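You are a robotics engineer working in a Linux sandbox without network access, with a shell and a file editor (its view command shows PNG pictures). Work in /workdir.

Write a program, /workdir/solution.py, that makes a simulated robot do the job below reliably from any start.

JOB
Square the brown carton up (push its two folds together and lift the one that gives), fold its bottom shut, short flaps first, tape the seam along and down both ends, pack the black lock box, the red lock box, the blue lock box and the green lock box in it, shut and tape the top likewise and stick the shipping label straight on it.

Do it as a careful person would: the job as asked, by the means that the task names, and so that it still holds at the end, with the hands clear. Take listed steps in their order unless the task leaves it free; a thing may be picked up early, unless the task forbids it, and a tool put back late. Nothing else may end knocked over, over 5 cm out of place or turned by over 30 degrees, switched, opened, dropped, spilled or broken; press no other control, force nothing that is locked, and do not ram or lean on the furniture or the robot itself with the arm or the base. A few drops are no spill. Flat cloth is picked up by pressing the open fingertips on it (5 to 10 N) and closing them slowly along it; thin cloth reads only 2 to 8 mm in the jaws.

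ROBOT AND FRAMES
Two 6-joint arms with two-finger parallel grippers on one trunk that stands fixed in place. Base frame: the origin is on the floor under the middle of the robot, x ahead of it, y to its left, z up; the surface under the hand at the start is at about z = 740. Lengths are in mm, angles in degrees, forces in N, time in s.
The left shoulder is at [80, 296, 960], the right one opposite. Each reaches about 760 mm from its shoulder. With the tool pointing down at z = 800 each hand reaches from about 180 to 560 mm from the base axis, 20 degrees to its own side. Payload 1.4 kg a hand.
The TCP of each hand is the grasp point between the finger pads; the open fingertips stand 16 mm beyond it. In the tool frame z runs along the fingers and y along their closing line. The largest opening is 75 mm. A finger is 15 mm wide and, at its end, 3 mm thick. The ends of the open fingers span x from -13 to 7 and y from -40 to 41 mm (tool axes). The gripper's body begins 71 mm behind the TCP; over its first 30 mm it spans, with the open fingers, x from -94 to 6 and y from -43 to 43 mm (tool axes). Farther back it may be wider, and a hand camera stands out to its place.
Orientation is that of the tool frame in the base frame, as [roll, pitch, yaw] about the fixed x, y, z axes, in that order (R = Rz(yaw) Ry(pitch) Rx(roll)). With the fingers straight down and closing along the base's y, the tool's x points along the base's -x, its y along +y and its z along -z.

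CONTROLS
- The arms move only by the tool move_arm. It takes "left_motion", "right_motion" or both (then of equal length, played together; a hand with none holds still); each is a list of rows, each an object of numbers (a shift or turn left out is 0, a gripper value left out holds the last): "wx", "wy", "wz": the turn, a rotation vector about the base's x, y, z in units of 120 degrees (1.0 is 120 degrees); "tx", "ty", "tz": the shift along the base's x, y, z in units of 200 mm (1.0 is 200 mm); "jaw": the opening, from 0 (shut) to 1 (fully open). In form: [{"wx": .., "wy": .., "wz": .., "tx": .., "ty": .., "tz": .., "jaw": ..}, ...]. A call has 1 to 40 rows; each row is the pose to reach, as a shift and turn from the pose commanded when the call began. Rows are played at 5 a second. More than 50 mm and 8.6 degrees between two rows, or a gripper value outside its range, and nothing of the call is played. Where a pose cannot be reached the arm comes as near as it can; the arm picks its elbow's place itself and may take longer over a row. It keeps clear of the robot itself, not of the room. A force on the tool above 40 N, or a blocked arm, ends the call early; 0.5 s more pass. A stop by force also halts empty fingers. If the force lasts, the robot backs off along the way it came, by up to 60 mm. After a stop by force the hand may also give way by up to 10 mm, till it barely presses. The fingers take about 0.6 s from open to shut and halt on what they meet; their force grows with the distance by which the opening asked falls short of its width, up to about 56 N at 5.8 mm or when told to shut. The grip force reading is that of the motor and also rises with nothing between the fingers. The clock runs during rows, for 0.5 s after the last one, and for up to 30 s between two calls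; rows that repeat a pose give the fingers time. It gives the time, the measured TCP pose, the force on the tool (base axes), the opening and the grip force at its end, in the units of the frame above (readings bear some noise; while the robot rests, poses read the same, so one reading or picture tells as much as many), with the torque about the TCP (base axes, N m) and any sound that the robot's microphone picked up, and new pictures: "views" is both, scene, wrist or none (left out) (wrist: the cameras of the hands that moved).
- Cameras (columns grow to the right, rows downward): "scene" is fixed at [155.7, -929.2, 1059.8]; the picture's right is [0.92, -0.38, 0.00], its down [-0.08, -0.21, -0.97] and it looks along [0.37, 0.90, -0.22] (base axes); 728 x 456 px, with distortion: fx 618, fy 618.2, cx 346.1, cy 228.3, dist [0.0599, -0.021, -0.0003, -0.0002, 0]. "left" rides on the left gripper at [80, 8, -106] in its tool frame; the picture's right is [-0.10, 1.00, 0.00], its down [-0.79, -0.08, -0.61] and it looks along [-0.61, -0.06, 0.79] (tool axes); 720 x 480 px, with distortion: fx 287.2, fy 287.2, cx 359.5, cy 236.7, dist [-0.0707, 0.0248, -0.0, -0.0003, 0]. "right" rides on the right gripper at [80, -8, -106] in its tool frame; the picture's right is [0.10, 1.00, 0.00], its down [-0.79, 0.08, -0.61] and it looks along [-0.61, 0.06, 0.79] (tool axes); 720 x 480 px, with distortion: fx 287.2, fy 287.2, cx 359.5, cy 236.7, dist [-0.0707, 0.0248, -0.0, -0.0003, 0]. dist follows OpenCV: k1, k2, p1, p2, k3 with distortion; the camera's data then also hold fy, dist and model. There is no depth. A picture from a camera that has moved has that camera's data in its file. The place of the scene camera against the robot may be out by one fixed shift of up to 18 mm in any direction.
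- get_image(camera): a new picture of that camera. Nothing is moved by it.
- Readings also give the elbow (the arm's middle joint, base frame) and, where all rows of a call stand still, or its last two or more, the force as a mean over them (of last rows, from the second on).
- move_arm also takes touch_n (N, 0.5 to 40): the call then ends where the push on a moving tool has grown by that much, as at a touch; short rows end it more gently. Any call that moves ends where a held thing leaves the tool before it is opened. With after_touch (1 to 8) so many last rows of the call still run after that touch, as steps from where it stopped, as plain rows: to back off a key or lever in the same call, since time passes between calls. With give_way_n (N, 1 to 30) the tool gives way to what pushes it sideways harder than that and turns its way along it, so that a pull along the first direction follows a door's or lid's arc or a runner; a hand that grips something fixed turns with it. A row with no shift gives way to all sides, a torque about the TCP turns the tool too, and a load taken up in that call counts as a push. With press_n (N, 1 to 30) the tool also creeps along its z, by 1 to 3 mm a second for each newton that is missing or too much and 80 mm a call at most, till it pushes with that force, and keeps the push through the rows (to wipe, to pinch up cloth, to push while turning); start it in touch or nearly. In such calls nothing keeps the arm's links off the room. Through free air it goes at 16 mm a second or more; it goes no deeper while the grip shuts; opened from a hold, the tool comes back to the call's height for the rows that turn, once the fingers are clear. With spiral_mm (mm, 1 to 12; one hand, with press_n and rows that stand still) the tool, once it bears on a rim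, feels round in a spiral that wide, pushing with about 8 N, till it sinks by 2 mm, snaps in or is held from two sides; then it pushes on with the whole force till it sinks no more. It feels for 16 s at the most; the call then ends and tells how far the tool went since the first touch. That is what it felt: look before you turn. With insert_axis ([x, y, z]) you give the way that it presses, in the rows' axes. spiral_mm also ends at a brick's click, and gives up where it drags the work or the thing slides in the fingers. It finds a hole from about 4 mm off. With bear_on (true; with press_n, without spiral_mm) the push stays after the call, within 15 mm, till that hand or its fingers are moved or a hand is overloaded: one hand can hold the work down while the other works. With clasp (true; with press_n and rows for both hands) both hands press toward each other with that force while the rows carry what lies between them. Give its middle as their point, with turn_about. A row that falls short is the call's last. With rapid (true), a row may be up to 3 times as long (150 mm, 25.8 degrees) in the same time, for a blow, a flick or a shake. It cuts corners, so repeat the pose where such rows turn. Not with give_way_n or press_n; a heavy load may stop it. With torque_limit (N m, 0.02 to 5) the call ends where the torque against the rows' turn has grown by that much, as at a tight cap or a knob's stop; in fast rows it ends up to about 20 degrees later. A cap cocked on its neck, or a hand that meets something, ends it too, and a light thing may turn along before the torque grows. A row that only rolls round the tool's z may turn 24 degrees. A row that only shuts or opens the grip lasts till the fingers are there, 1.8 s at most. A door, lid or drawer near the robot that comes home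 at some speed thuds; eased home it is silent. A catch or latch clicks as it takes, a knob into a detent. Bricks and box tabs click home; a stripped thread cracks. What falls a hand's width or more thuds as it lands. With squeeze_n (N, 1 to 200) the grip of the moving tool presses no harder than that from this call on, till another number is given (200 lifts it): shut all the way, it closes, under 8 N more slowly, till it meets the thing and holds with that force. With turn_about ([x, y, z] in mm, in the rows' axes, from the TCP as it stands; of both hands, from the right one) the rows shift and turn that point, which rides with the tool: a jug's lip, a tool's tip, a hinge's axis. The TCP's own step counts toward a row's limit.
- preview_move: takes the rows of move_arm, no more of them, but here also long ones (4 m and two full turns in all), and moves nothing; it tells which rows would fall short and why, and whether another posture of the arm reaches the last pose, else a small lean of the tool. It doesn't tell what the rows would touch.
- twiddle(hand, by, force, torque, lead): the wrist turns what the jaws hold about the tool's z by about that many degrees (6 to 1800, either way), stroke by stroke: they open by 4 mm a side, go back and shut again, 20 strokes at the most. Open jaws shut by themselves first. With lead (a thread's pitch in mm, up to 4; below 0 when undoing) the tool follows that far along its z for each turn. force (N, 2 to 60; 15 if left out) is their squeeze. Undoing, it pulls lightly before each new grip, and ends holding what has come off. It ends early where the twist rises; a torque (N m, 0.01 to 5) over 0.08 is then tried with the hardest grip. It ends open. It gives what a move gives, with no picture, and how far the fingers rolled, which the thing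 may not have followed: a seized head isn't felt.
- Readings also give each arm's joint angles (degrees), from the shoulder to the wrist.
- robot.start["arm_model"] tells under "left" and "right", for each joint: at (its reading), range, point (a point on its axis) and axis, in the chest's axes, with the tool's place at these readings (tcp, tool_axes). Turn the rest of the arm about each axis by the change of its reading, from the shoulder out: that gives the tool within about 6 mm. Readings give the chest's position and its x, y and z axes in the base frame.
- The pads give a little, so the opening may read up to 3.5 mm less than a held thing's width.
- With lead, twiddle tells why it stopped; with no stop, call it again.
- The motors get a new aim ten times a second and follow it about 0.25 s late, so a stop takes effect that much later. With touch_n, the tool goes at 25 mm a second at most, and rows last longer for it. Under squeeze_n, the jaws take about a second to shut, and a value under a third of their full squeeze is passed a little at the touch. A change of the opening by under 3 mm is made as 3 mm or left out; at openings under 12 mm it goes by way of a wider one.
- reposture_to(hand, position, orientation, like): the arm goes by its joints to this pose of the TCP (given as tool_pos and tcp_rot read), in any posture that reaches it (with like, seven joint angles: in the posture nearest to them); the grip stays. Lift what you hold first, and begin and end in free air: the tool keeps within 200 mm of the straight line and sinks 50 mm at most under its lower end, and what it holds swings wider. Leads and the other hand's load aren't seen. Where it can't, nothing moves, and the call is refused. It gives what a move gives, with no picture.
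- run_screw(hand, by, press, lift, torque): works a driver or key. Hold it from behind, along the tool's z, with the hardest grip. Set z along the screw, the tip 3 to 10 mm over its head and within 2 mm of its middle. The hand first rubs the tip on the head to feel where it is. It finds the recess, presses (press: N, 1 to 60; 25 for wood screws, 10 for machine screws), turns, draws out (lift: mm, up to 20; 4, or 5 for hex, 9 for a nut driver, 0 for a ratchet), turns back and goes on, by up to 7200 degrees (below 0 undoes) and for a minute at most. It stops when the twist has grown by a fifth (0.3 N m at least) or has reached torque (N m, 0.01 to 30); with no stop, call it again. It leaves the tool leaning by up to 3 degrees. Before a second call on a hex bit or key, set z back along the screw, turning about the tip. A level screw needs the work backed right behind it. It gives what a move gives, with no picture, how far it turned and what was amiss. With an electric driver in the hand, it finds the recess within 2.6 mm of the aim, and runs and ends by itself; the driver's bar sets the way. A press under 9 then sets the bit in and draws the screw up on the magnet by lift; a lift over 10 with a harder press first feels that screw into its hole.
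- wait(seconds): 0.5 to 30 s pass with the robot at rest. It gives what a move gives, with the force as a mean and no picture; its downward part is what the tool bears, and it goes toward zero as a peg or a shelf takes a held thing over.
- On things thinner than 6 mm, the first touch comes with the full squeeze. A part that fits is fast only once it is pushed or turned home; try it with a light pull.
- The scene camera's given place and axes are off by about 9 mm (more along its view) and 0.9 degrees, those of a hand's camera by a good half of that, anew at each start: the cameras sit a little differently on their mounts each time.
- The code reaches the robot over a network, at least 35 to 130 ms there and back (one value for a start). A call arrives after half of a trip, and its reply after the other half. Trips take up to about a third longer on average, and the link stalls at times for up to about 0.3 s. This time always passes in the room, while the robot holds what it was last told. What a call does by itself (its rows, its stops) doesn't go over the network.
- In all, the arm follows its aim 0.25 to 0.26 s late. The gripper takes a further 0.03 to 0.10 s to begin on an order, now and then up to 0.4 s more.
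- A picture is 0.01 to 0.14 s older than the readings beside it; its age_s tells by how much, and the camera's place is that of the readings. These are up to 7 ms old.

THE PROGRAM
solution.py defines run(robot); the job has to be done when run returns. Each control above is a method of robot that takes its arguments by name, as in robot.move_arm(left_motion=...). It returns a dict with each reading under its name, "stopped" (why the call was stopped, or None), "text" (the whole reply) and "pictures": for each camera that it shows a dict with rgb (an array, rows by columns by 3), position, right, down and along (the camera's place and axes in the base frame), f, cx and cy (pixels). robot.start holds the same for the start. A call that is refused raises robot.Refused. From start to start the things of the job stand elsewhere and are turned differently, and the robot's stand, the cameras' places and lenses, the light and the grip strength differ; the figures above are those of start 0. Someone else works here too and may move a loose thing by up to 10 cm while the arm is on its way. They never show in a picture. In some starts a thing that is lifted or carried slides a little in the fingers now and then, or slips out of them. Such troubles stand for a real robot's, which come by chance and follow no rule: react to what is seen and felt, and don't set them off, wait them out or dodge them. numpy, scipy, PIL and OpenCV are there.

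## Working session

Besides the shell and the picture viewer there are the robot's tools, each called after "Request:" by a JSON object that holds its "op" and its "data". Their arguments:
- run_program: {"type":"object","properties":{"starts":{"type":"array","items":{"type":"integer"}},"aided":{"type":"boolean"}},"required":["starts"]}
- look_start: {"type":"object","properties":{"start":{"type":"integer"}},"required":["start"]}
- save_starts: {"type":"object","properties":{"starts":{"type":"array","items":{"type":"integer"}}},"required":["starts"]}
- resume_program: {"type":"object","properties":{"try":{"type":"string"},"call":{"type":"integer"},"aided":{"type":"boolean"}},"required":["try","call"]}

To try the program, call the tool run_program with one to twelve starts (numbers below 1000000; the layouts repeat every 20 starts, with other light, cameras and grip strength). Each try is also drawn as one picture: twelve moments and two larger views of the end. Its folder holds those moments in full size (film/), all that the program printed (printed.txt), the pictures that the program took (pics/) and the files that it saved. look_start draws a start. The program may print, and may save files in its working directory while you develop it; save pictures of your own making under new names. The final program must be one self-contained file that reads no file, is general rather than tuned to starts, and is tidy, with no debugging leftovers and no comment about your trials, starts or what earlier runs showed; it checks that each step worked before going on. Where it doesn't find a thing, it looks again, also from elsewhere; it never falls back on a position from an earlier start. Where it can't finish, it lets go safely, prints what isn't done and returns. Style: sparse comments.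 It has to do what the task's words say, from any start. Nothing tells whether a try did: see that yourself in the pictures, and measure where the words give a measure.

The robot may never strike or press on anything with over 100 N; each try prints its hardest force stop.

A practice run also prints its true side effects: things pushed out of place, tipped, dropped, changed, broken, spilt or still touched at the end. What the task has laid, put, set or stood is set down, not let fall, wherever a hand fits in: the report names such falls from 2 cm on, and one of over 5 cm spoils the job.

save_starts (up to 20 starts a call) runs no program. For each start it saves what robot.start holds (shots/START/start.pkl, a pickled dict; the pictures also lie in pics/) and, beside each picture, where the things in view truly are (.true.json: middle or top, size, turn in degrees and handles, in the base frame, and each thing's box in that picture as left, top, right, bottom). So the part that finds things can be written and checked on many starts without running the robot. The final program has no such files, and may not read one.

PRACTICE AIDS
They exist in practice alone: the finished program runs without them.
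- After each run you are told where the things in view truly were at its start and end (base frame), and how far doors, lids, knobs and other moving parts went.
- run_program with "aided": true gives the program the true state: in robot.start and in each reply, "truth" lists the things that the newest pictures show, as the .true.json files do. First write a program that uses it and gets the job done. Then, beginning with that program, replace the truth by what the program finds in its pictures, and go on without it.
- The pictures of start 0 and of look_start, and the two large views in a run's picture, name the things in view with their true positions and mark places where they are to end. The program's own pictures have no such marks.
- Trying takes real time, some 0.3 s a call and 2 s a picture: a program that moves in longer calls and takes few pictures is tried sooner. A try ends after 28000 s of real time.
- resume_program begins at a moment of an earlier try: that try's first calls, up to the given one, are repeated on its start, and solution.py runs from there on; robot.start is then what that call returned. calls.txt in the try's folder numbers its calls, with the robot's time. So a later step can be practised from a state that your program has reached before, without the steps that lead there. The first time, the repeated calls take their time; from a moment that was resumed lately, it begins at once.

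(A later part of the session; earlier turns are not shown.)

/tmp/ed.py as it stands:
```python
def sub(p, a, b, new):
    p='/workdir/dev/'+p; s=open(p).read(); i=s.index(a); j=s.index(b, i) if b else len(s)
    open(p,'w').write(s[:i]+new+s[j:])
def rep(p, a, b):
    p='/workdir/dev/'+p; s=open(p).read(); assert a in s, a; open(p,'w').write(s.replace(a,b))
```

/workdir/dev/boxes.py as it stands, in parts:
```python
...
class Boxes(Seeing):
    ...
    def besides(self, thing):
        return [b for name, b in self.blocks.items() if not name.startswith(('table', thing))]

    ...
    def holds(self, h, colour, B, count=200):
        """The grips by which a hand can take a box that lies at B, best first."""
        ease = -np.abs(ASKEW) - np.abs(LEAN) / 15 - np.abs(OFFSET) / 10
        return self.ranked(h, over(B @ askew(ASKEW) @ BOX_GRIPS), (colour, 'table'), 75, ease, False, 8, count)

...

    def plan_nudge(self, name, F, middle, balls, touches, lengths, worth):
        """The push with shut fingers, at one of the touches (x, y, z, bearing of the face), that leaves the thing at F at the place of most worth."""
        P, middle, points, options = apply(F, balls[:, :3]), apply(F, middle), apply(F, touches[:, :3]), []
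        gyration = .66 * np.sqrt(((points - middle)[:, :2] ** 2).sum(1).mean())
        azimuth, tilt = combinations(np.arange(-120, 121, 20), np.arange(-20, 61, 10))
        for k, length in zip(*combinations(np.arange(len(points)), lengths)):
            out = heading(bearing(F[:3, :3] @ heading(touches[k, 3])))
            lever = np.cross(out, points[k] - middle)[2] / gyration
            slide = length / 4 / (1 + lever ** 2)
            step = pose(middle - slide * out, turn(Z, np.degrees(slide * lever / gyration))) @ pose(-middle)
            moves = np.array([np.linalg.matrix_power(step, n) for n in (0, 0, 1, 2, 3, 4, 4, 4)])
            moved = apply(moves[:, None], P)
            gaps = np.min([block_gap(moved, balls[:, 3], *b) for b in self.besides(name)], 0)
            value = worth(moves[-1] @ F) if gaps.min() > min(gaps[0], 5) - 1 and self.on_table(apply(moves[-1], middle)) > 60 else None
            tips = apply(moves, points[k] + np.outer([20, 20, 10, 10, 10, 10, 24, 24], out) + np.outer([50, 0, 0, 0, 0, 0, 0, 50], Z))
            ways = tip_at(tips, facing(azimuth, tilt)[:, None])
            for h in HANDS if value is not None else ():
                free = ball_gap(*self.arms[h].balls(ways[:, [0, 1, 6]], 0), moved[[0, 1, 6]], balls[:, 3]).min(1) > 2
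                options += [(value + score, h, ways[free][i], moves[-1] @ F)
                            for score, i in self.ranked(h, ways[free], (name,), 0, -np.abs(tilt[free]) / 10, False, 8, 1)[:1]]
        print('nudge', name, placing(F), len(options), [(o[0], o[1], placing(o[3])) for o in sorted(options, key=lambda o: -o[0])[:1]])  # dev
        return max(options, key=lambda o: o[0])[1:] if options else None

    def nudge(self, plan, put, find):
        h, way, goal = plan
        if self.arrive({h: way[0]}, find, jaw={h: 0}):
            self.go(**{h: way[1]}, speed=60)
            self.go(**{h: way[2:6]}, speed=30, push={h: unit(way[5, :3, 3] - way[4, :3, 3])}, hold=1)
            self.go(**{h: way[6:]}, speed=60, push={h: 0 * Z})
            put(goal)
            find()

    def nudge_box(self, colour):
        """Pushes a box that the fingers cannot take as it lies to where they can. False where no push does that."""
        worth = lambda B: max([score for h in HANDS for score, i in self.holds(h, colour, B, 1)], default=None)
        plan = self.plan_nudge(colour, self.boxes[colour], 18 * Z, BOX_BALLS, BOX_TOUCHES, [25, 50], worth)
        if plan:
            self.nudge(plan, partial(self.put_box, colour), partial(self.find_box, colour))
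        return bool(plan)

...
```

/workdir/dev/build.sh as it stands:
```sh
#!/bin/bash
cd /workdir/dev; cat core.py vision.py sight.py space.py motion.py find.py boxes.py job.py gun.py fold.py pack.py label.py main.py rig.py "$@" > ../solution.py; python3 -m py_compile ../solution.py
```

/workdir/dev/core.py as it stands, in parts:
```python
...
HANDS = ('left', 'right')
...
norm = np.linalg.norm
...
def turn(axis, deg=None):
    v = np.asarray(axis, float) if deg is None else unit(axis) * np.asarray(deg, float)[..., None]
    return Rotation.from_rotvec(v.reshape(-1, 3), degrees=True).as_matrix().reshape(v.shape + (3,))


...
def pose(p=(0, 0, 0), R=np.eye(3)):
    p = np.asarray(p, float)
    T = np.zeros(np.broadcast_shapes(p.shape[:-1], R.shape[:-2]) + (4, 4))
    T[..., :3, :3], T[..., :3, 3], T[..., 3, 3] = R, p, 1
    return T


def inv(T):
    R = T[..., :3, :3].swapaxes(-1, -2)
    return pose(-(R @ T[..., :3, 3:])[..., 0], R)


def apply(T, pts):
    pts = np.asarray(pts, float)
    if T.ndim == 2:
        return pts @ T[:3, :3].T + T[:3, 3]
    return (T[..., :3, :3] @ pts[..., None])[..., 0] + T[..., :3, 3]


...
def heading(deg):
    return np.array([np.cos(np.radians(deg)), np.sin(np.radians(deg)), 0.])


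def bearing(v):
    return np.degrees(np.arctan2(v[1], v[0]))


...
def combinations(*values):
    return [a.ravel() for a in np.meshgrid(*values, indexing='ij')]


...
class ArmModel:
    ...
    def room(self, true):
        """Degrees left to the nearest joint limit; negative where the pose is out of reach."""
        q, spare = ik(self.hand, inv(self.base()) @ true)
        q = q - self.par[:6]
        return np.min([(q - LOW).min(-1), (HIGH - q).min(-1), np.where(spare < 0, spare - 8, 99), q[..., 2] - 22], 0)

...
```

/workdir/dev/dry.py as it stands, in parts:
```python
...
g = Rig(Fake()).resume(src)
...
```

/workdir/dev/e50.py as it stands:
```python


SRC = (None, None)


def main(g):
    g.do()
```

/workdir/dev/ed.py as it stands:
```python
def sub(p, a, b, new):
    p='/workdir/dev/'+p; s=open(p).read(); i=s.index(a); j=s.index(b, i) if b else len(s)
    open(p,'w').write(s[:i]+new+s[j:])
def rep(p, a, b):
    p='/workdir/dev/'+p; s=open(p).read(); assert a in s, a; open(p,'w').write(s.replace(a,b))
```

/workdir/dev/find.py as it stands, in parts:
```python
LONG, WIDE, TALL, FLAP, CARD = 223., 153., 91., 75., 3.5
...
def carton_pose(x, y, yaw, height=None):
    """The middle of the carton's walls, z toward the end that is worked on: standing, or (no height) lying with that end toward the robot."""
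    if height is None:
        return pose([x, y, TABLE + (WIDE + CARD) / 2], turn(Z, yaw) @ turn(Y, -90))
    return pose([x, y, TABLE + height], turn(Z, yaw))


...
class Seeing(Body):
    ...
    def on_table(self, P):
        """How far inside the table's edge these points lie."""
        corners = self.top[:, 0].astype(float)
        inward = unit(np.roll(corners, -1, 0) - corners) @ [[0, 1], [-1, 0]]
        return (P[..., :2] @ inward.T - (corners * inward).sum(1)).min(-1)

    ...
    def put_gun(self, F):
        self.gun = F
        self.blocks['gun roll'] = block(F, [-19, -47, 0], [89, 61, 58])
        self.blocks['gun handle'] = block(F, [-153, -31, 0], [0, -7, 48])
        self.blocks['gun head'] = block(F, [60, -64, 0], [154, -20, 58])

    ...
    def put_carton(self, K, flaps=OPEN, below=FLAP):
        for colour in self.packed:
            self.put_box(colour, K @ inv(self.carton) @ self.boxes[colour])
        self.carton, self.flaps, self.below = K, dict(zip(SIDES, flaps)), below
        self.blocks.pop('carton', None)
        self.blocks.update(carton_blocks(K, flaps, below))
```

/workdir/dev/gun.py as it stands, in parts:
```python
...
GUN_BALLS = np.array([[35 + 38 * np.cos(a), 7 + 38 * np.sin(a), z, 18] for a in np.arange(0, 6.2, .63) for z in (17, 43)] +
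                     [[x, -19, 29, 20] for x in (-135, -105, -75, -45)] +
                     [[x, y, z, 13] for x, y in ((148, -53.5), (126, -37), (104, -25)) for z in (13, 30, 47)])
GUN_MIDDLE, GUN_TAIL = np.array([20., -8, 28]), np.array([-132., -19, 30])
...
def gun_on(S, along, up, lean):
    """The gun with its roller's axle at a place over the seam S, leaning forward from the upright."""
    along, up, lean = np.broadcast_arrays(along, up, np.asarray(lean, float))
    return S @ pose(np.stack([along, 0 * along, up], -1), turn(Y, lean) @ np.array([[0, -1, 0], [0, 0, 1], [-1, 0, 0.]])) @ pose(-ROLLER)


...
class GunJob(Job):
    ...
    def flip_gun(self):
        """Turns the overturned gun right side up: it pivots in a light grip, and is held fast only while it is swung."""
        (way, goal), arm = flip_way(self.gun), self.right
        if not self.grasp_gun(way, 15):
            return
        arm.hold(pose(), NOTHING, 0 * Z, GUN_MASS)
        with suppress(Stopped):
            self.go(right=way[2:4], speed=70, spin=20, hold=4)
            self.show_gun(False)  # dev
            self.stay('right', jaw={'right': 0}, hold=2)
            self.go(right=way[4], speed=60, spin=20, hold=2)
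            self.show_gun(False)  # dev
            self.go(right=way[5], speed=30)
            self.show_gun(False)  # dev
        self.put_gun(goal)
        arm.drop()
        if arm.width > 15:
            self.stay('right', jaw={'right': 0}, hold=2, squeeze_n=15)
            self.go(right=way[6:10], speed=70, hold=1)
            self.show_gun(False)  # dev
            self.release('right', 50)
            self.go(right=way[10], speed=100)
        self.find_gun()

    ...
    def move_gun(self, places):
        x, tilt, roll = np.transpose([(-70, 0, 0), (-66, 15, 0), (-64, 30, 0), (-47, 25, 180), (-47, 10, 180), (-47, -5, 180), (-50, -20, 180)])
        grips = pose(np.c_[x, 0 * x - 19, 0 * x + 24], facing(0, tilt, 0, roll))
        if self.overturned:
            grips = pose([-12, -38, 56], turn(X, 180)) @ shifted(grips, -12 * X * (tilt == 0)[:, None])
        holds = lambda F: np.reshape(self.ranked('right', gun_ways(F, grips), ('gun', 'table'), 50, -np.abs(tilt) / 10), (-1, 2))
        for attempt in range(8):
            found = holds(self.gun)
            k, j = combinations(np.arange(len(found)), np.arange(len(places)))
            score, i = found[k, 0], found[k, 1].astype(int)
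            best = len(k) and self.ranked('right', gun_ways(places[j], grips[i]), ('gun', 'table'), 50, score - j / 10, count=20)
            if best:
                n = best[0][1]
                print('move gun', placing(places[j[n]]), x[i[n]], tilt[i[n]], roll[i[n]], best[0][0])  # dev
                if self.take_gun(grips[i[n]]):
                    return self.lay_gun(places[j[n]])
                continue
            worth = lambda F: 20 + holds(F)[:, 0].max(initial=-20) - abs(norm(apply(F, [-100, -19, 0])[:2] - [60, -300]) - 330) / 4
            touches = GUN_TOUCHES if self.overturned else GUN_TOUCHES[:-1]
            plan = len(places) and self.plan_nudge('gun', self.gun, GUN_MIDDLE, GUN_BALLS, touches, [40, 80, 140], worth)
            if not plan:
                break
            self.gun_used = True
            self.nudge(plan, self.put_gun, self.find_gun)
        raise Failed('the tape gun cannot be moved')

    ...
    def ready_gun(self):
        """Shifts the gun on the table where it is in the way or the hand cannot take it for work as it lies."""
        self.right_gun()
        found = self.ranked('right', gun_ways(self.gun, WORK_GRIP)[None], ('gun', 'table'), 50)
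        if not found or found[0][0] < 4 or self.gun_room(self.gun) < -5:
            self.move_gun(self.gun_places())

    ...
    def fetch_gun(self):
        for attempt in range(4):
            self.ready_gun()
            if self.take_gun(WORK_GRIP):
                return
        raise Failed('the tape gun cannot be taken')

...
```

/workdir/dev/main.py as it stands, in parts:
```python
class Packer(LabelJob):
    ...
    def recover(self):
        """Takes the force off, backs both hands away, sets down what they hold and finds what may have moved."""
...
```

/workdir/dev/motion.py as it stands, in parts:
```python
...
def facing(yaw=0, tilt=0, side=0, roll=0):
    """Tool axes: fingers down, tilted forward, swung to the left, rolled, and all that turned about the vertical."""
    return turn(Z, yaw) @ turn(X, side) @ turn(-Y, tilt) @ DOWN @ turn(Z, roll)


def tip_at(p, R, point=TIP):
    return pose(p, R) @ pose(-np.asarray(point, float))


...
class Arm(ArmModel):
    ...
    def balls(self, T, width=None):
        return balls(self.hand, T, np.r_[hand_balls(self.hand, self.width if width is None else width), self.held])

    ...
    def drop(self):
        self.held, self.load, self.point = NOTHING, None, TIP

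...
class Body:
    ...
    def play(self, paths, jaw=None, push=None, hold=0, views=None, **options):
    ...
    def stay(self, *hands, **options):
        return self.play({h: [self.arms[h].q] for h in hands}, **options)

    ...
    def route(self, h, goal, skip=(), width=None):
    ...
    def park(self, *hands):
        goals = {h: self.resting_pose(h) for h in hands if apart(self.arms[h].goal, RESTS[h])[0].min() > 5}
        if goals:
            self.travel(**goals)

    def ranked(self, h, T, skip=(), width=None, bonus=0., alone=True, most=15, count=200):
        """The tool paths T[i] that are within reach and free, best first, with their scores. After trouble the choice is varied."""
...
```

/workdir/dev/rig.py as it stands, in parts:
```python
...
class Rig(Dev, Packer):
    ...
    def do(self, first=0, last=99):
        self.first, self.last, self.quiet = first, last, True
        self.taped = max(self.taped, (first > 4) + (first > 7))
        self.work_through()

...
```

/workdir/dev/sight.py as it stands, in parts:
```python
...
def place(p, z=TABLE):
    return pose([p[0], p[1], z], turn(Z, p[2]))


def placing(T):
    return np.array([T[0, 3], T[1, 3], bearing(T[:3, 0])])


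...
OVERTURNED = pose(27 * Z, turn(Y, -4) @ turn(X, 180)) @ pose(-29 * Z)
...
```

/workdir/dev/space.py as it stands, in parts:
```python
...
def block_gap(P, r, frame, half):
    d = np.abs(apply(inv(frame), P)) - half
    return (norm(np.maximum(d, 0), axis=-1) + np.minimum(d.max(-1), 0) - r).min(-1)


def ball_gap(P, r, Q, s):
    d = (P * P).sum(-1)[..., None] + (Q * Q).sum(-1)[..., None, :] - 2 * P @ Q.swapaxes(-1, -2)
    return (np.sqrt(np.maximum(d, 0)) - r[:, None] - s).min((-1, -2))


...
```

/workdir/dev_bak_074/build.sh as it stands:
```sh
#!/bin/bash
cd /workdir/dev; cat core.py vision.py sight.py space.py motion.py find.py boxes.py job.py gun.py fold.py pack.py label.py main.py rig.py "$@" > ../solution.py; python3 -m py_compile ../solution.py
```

```bash
cd /workdir; cat > /tmp/ed1.py <<'E'
from ed import *
sub('boxes.py', "    def plan_nudge(self", "    def nudge(self, plan", '''    def plan_nudge(self, name, F, middle, balls, touches, lengths, worth, least):
        """The push or pull with shut fingers, at one of the touches (x, y, z, bearing of the face), that leaves the thing at F at the place of most worth."""
        P, middle, points, options = apply(F, balls[:, :3]), apply(F, middle), apply(F, touches[:, :3]), []
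        gyration, top = .66 * np.sqrt(((points - middle)[:, :2] ** 2).sum(1).mean()), (P[:, 2] + balls[:, 3]).max() - 6
        azimuth, tilt, roll = combinations(np.arange(-120, 121, 20), np.arange(-20, 61, 10), [0, 90, -90])
        R = facing(azimuth, tilt, 0, roll)
        for k, length in zip(*combinations(np.arange(len(points)), lengths)):
            out = heading(bearing(F[:3, :3] @ heading(touches[k, 3])))
            lever = np.cross(out, points[k] - middle)[2] / gyration
            slide = length / 4 / (1 + lever ** 2)
            step = pose(middle - slide * out, turn(Z, np.degrees(slide * lever / gyration))) @ pose(-middle)
            moves = np.array([np.linalg.matrix_power(step, n) for n in (0, 0, 1, 2, 3, 4, 4, 4)])
            moved = apply(moves[:, None], P)
            gaps = np.min([block_gap(moved, balls[:, 3], *b) for b in self.besides(name)], 0)
            value = worth(moves[-1] @ F) if gaps.min() > min(gaps[0], 5) - 1 and self.on_table(apply(moves[-1], middle)) > 60 else least
            overhang = (top - points[k, 2]) * np.maximum(R[:, :, 2] @ out / -R[:, 2, 2], 0)
            tips = points[k] + (overhang[:, None] + [20, 20, 10, 10, 10, 10, 24, 24])[..., None] * out + np.outer([50, 0, 0, 0, 0, 0, 0, 50], Z)
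            for h in HANDS if value > least else ():
                ways = tip_at(apply(moves, tips), R[:, None])
                i = np.flatnonzero(self.arms[h].room(ways[:, [0, 1, 6]]).min(1) > 2)
                i = i[ball_gap(*self.arms[h].balls(ways[i][:, [0, 1, 6]], 0), moved[[0, 1, 6]], balls[:, 3]).min(1) > 2]
                options += [(value + score, h, ways[i[j]], moves[-1] @ F)
                            for score, j in self.ranked(h, ways[i], (name,), 0, -(np.abs(tilt) / 10 + overhang / 5)[i], False, 8, 1)[:1]]
        print('nudge', name, placing(F), len(options), [(o[0], o[1], placing(o[3])) for o in sorted(options, key=lambda o: -o[0])[:1]])  # dev
        return max(options, key=lambda o: o[0])[1:] if options else None

''')
rep('boxes.py', "for score, i in self.holds(h, colour, B, 1)], default=None)", "for score, i in self.holds(h, colour, B, 1)], default=-99)")
rep('boxes.py', "BOX_TOUCHES, [25, 50], worth)", "BOX_TOUCHES, [25, 50], worth, -99)")
rep('gun.py', "[(-70, 0, 0), (-66, 15, 0), (-64, 30, 0), ", "[(-70, 0, 0), (-66, 15, 0), (-64, 30, 0), (-64, 44, 0), ")
rep('gun.py', "touches, [40, 80, 140], worth)", "touches, [40, 80, 140], worth, min(worth(self.gun), 10) - 5 * self.doubt)")
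E
cd dev; PYTHONPATH=. python3 /tmp/ed1.py; ./build.sh e50.py; cd ..; cat > dev/t_land.py <<'E'
import builtins
g.do(1,2); g.blocks.pop('carton'); g.put_carton(carton_pose(*placing(g.work), TALL/2+FLAP)); g.ready_gun(); g.park(*HANDS)
F0=g.gun; rng=np.random.default_rng(int(F0[0,3]+g.home[1,3])%1000); pr=print; t0=time.time()
for k in range(200):
    if time.time()-t0>200: break
    over_=k%2
    M=apply(F0,GUN_MIDDLE)[:2]+rng.normal(0,85,2)+[15,0]
    F=place([*M,rng.uniform(-180,180)])@pose(-GUN_MIDDLE*[1,1,0])
    F=F@OVERTURNED if over_ else F
    P=apply(F,GUN_BALLS[:,:3])
    if min(block_gap(P,GUN_BALLS[:,3],*b) for b in g.besides('gun'))<0 or g.on_table(M)<30: continue
    g.put_gun(F); g.carrying=None; g.right.drop(); ev=[]
    print=lambda *a,**k: ev.append(str(a[0])[:1]+('0' if a[0]=='nudge' and a[3]==0 else '')) if a[0] in('nudge','move gun') else None
    res='FAIL'
    for g.doubt in range(3):
        try: g.ready_gun(); res='ok'; break
        except Failed as e: ev.append('!'+str(e)[-9:]); g.carrying=None; g.right.drop()
    g.doubt=0
    try: g.park(*HANDS)
    except Failed: pass
    print=pr
    print('over' if over_ else 'up  ',placing(F).round(),round(norm(M-[60,-300])),res,''.join(ev))
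E
N=9000 dev/dr.sh 17 "exec(open('/workdir/dev/t_land.py').read(),globals())" 082_start0 082_start5 082_start14 082_start19 | grep -E "==|^over|^up|Error|line"
```

```text
== 082_start0
up [447 -500 95.] 432 ok m
over [560 -462 101.] 523 ok nmm
up [525 -350 -33.] 482 ok m
over [537 -451 122.] 489 ok nmm
up [452 -458 167.] 402 ok m
over [391 -423 -163.] 331 ok nmm
up [458 -381 73.] 416 ok 
over [392 -538 -29.] 432 ok m
over [509 -444 -117.] 460 ok nmm
up [417 -493 8.] 427 ok m
over [361 -527 -167.] 357 ok nmm
up [577 -379 -135.] 505 ok nm
over [579 -603 69.] 606 ok nmm
over [463 -520 115.] 446 ok nmm
up [581 -352 -45.] 535 ok nm
up [471 -338 11.] 435 ok m
over [521 -452 144.] 468 FAIL nnnnnnnn! be movednnnnnnnn! be movednnnnnnnn! be moved
over [350 -480 0.] 364 ok mm
up [541 -554 -73.] 552 ok m
over [409 -517 -115.] 407 ok mm
over [516 -534 41.] 528 ok mm
up [450 -388 -123.] 386 ok m
over [565 -409 74.] 527 ok mm
up [477 -441 -91.] 439 ok m
over [447 -561 -118.] 462 ok mm
over [473 -497 97.] 453 ok nmm
up [579 -542 123.] 560 ok nm
over [386 -465 32.] 384 ok mm
up [495 -548 25.] 519 ok 
over [491 -441 -98.] 450 ok mm
up [496 -538 82.] 497 ok nm
up [395 -398 -99.] 344 ok m
over [586 -316 -107.] 513 ok nnmm
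up [453 -515 101.] 442 ok m
over [346 -517 39.] 372 ok mm
up [418 -427 -18.] 400 ok m
over [509 -410 -67.] 470 ok nmm
up [513 -383 -38.] 475 ok m
over [579 -573 156.] 564 ok nnmm
up [597 -477 132.] 553 ok nm
over [477 -459 44.] 463 ok mm
over [551 -454 127.] 502 ok nmm
over [452 -460 -0.] 447 ok m
up [501 -397 178.] 430 ok m
over [580 -501 140.] 539 ok nnmm
over [463 -439 157.] 406 ok nnnmm
up [504 -401 109.] 452 ok m
up [468 -378 -148.] 396 ok m
over [437 -448 -0.] 428 ok m
up [405 -419 -94.] 363 ok m
over [555 -555 137.] 538 ok nnmm
over [422 -530 47.] 441 ok mm
up [438 -534 141.] 426 ok m
over [599 -484 159.] 548 ok nnmm
up [435 -333 172.] 357 ok m
up [483 -337 -174.] 403 ok m
over [520 -472 97.] 489 ok nmm
up [534 -443 -73.] 500 ok m
up [483 -536 -48.] 501 ok m
over [626 -480 160.] 573 ok nnnnmm
== 082_start5
up [635 -361 148.] 564 ok nnm
up [692 -291 -80.] 628 FAIL n0! be movednnnn0! be movedn0! be moved
over [618 -380 78.] 574 ok nmm
up [599 -543 -61.] 602 ok m
over [647 -376 -105.] 581 ok nnmm
over [486 -476 137.] 444 ok nmm
up [641 -470 173.] 584 ok nnm
over [547 -430 -102.] 498 ok nmm
up [651 -352 -136.] 575 ok nnm
over [649 -363 94.] 597 ok nmm
up [524 -411 158.] 459 ok m
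over [563 -425 -89.] 517 ok nmm
up [612 -459 -129.] 559 ok nm
over [536 -610 87.] 564 ok nmm
up [559 -487 177.] 511 ok nm
over [579 -511 -49.] 576 ok mm
up [566 -433 158.] 505 ok nm
up [597 -310 -106.] 525 ok nm
over [664 -461 -173.] 602 ok nnmm
up [644 -330 178.] 564 ok nnm
over [586 -404 95.] 538 ok nmm
up [618 -469 -143.] 565 ok nm
over [617 -500 -90.] 593 ok nmm
up [533 -408 -105.] 476 ok m
over [691 -451 -143.] 629 FAIL nnn0! be movednnnn0! be movednnn0! be moved
over [552 -370 60.] 513 ok mm
up [739 -503 99.] 708 FAIL nn0! be movedn0! be movedn0! be moved
over [545 -421 -72.] 506 ok nmm
up [652 -307 96.] 598 ok nm
over [749 -347 169.] 669 FAIL nnn0! be movednnn0! be movedn0! be moved
up [650 -309 -80.] 587 FAIL n0! be movednnnnn0! be movedn0! be moved
over [461 -348 -22.] 423 ok mm
up [483 -357 -125.] 411 ok nm
over [609 -548 -17.] 626 ok mm
up [613 -502 76.] 595 ok nm
over [623 -371 17.] 591 ok mm
up [564 -361 38.] 528 ok m
up [605 -428 -71.] 564 ok 
over [591 -445 28.] 572 ok mm
over [506 -521 142.] 478 ok nnn0! be movednmm
up [495 -463 48.] 480 ok 
over [586 -355 -177.] 506 ok nnnnnmm
up [570 -338 32.] 532 ok m
over [608 -394 -123.] 540 ok nnmm
up [705 -234 -155.] 627 FAIL n0! be movednnnnn0! be movedn0! be moved
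over [690 -372 -65.] 639 ok n0! be movednnmm
up [656 -262 -68.] 597 FAIL n0! be movednnnnn0! be movedn0! be moved
over [413 -453 -174.] 362 ok nnmm
over [627 -204 -114.] 557 FAIL n0! be movedn0! be movednnnn0! be moved
up [404 -418 -179.] 342 ok m
over [567 -409 152.] 500 ok nnnnmm
up [534 -408 -154.] 466 ok m
over [565 -351 -101.] 499 ok nnnmm
up [657 -254 66.] 615 ok nm
over [536 -563 -129.] 533 ok nmm
== 082_start14
up [439 -680 58.] 540 ok nm
over [528 -459 58.] 507 ok mm
up [529 -599 85.] 554 ok nm
over [435 -599 -25.] 503 ok mm
up [330 -557 -168.] 355 ok m
over [452 -554 153.] 444 ok nnmm
up [525 -599 58.] 560 ok nm
over [461 -550 82.] 471 ok nmm
up [493 -543 -170.] 476 ok m
over [562 -636 118.] 588 ok nnnmm
up [469 -525 18.] 486 ok m
over [526 -571 150.] 517 ok nnmm
up [414 -595 -86.] 469 ok m
over [517 -457 161.] 461 ok nnnnmm
up [553 -618 -128.] 577 ok nm
over [413 -617 74.] 472 ok nmm
up [495 -568 -9.] 533 ok m
over [512 -472 -104.] 479 ok mm
up [389 -585 175.] 414 ok m
over [483 -505 103.] 463 ok nmm
up [506 -564 11.] 538 ok m
over [504 -505 -115.] 481 ok mm
up [608 -514 135.] 573 ok nm
over [517 -675 29.] 607 ok mm
up [429 -549 46.] 457 ok 
over [536 -644 23.] 605 ok mm
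up [487 -469 -28.] 478 ok m
over [383 -507 3.] 406 ok mm
up [455 -422 102.] 411 ok m
over [535 -474 -45.] 523 ok mm
over [529 -725 48.] 641 ok nmm
up [569 -631 68.] 612 ok nm
over [577 -565 -121.] 572 ok nmm
up [475 -481 -133.] 439 ok m
over [682 -613 -135.] 682 FAIL nn0! be movednn0! be movednn0! be moved
up [472 -477 -65.] 459 ok m
over [559 -497 85.] 538 ok nmm
up [543 -543 156.] 520 ok nm
over [517 -508 -22.] 524 ok mm
up [525 -523 39.] 532 ok 
over [550 -668 144.] 591 ok nnmm
up [434 -590 39.] 486 ok 
over [486 -735 35.] 621 ok nmm
up [524 -493 174.] 481 ok m
over [467 -441 -18.] 453 ok m
up [471 -409 -156.] 405 ok m
over [461 -599 -151.] 484 ok nmm
up [639 -483 -15.] 628 ok m
over [480 -459 50.] 464 ok mm
over [413 -597 -152.] 446 ok nmm
up [545 -440 157.] 486 ok m
over [536 -483 89.] 510 ok mm
over [576 -523 55.] 575 ok nmm
up [374 -354 -55.] 327 ok m
over [532 -569 -166.] 521 ok nmm
up [567 -347 -100.] 500 ok m
over [444 -477 -60.] 436 ok mm
up [476 -537 -154.] 461 ok m
over [525 -491 77.] 507 ok mm
up [548 -464 114.] 508 ok nm
over [518 -515 7.] 529 ok mm
up [425 -513 103.] 415 ok m
over [545 -602 -81.] 580 ok mm
over [513 -572 154.] 506 ok nnmm
over [597 -560 -37.] 617 ok mm
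up [685 -558 -155.] 657 FAIL nn0! be movednnnnnnn0! be movedn0! be moved
over [439 -453 -82.] 413 ok nmm
up [502 -670 73.] 577 ok nm
over [365 -578 107.] 399 ok nmm
up [455 -456 26.] 444 ok m
over [541 -528 -61.] 546 ok mm
up [584 -598 -42.] 620 ok m
up [493 -598 43.] 538 ok nm
over [403 -489 -88.] 396 ok mm
up [632 -597 -24.] 665 ok m
over [510 -587 179.] 511 ok nmm
up [370 -506 98.] 365 ok m
over [369 -491 -2.] 386 ok mm
over [567 -669 -115.] 624 ok nmm
up [617 -546 -3.] 630 ok m
over [451 -479 58.] 441 ok mm
over [543 -564 -11.] 574 ok mm
over [416 -392 -14.] 389 ok m
up [435 -543 123.] 432 ok m
over [548 -546 138.] 528 ok nnmm
up [377 -516 -101.] 385 ok 
over [521 -535 -70.] 529 ok mm
up [479 -484 119.] 447 ok m
up [490 -678 -112.] 573 ok 
over [547 -525 -169.] 514 ok nnnnnmm
up [527 -643 70.] 582 ok nm
over [578 -492 105.] 547 ok nmm
up [481 -664 55.] 563 ok nm
over [461 -503 0.] 473 ok m
over [526 -638 98.] 566 ok nmm
up [613 -615 -10.] 658 ok m
over [448 -510 32.] 459 ok mm
over [467 -651 5.] 559 ok mm
up [468 -557 95.] 477 ok m
over [553 -500 -32.] 552 ok mm
over [509 -493 99.] 485 ok nmm
up [542 -401 -105.] 483 ok m
over [374 -630 -24.] 479 ok mm
up [528 -472 119.] 489 ok m
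over [452 -515 114.] 435 ok nmm
== 082_start19
up [197 -606 114.] 315 ok m
over [125 -613 -134.] 326 ok mm
up [84 -514 -27.] 233 ok m
up [137 -502 -29.] 237 ok m
up [121 -587 -134.] 299 ok 
over [62 -631 -127.] 344 ok m
over [183 -655 159.] 355 ok mm
up [23 -517 -23.] 233 ok m
over [138 -608 175.] 304 ok mm
up [237 -564 -100.] 328 ok m
over [56 -601 -79.] 324 ok nmm
up [189 -514 10.] 265 ok 
over [157 -641 178.] 341 ok mm
up [178 -673 111.] 371 ok m
over [147 -530 -32.] 269 ok nmm
over [66 -613 126.] 291 ok mm
up [123 -596 -2.] 315 ok 
up [34 -600 91.] 281 ok m
over [3 -602 82.] 285 ok mm
up [-21 -648 93.] 336 ok m
over [98 -597 9.] 308 ok mm
over [207 -584 -71.] 341 ok nmm
up [241 -524 170.] 268 ok m
up [119 -475 -174.] 174 FAIL n0! be movedn0! be movedn0! be moved
up [-45 -631 70.] 328 ok m
up [143 -603 37.] 316 ok 
over [258 -485 -105.] 275 ok mm
up [208 -611 95.] 329 ok m
over [56 -629 169.] 318 ok mm
over [68 -585 -52.] 308 ok nmm
up [89 -566 55.] 258 ok 
over [78 -660 -13.] 374 ok mm
up [88 -617 -77.] 340 ok m
up [26 -524 52.] 213 ok 
over [139 -598 -150.] 307 ok mm
over [244 -502 -137.] 266 ok mm
up [78 -610 132.] 290 ok 
over [214 -517 -8.] 287 ok mm
over [93 -499 -164.] 198 ok mm
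up [81 -657 -67.] 379 ok m
over [118 -661 -168.] 359 ok mm
over [158 -554 174.] 255 ok mm
up [130 -571 -123.] 288 ok m
over [107 -506 35.] 212 ok mm
up [176 -686 -180.] 390 ok m
over [189 -691 -160.] 405 ok mm
over [131 -552 6.] 274 ok mm
up [134 -626 -156.] 331 ok 
up [243 -411 13.] 234 ok m
over [240 -488 -115.] 262 ok mm
up [204 -469 -10.] 242 ok m
over [146 -555 146.] 247 ok mm
up [319 -364 -76.] 270 ok m
over [239 -530 -168.] 276 ok mm
up [217 -724 128.] 431 ok m
up [108 -698 -109.] 416 ok m
over [156 -528 132.] 224 ok mm
up [181 -587 -153.] 306 ok 
over [176 -568 -113.] 302 ok mm
up [188 -662 -79.] 403 ok m
over [99 -620 7.] 331 ok mm
up [92 -545 -27.] 265 ok 
over [93 -512 26.] 217 ok mm
up [46 -728 134.] 409 ok m
over [147 -526 -116.] 252 ok mm
over [214 -531 -17.] 300 ok mm
up [101 -568 -137.] 276 ok m
up [225 -577 -168.] 309 ok m
over [175 -641 146.] 337 ok mm
over [222 -566 -118.] 317 ok mm
up [103 -515 -175.] 209 ok 
up [93 -713 127.] 393 ok m
up [94 -539 -169.] 236 ok 
over [106 -741 -134.] 452 ok mm
up [102 -561 -23.] 282 ok 
up [153 -576 -86.] 309 ok nm
up [271 -441 -119.] 248 ok m
up [130 -547 171.] 241 ok 
over [63 -587 -46.] 309 ok mm
up [107 -569 79.] 258 ok 
over [223 -498 -104.] 265 ok mm
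```

```bash
cd /workdir; cat > dev/e54.py <<'E'

SRC = (None, None)


def main(g):
    g.do(0, 2)
    rng = np.random.default_rng(int(abs(g.gun[0, 3] * 100)))
    seam = carton_pose(*placing(g.work), TALL / 2 + FLAP) @ pose((TALL / 2 + 2) * Z, turn(Z, 90))
    g.ready_gun()
    for k in range(3):
        g.fetch_gun()
        path = g.route('right', gun_on(seam, -160, -55, 0) @ g.grip)
        share = rng.uniform(.2, .55)
        g.play({'right': path[:int(len(path) * share)]})
        print('DROP', g.count, share, (g.right.now @ inv(g.grip))[:3, 3])
        with suppress(Failed):
            g.stay('right', jaw={'right': 40}, hold=3)
        g.stay('right', jaw={'right': 0}, hold=3)
        for g.doubt in range(4):
            try:
                g.recover()
                t = g.known['blue tape gun']
                print('landed', g.count, t['centre'], t['yaw'], t['tilt'], g.overturned)
                g.ready_gun()
                print('READY', g.count, g.known['blue tape gun']['tilt'])
                break
            except Failed as e:
                print('Trouble', g.count, e)
        else:
            return
        g.doubt = 0
E
sed -i "s/        if not self.grasp_gun(way, 15):/        print('flip', self.count, placing(self.gun))  # dev\n        if not self.grasp_gun(way, 15):/" dev/gun.py; dev/build.sh e54.py
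```

```text
(no output)
```

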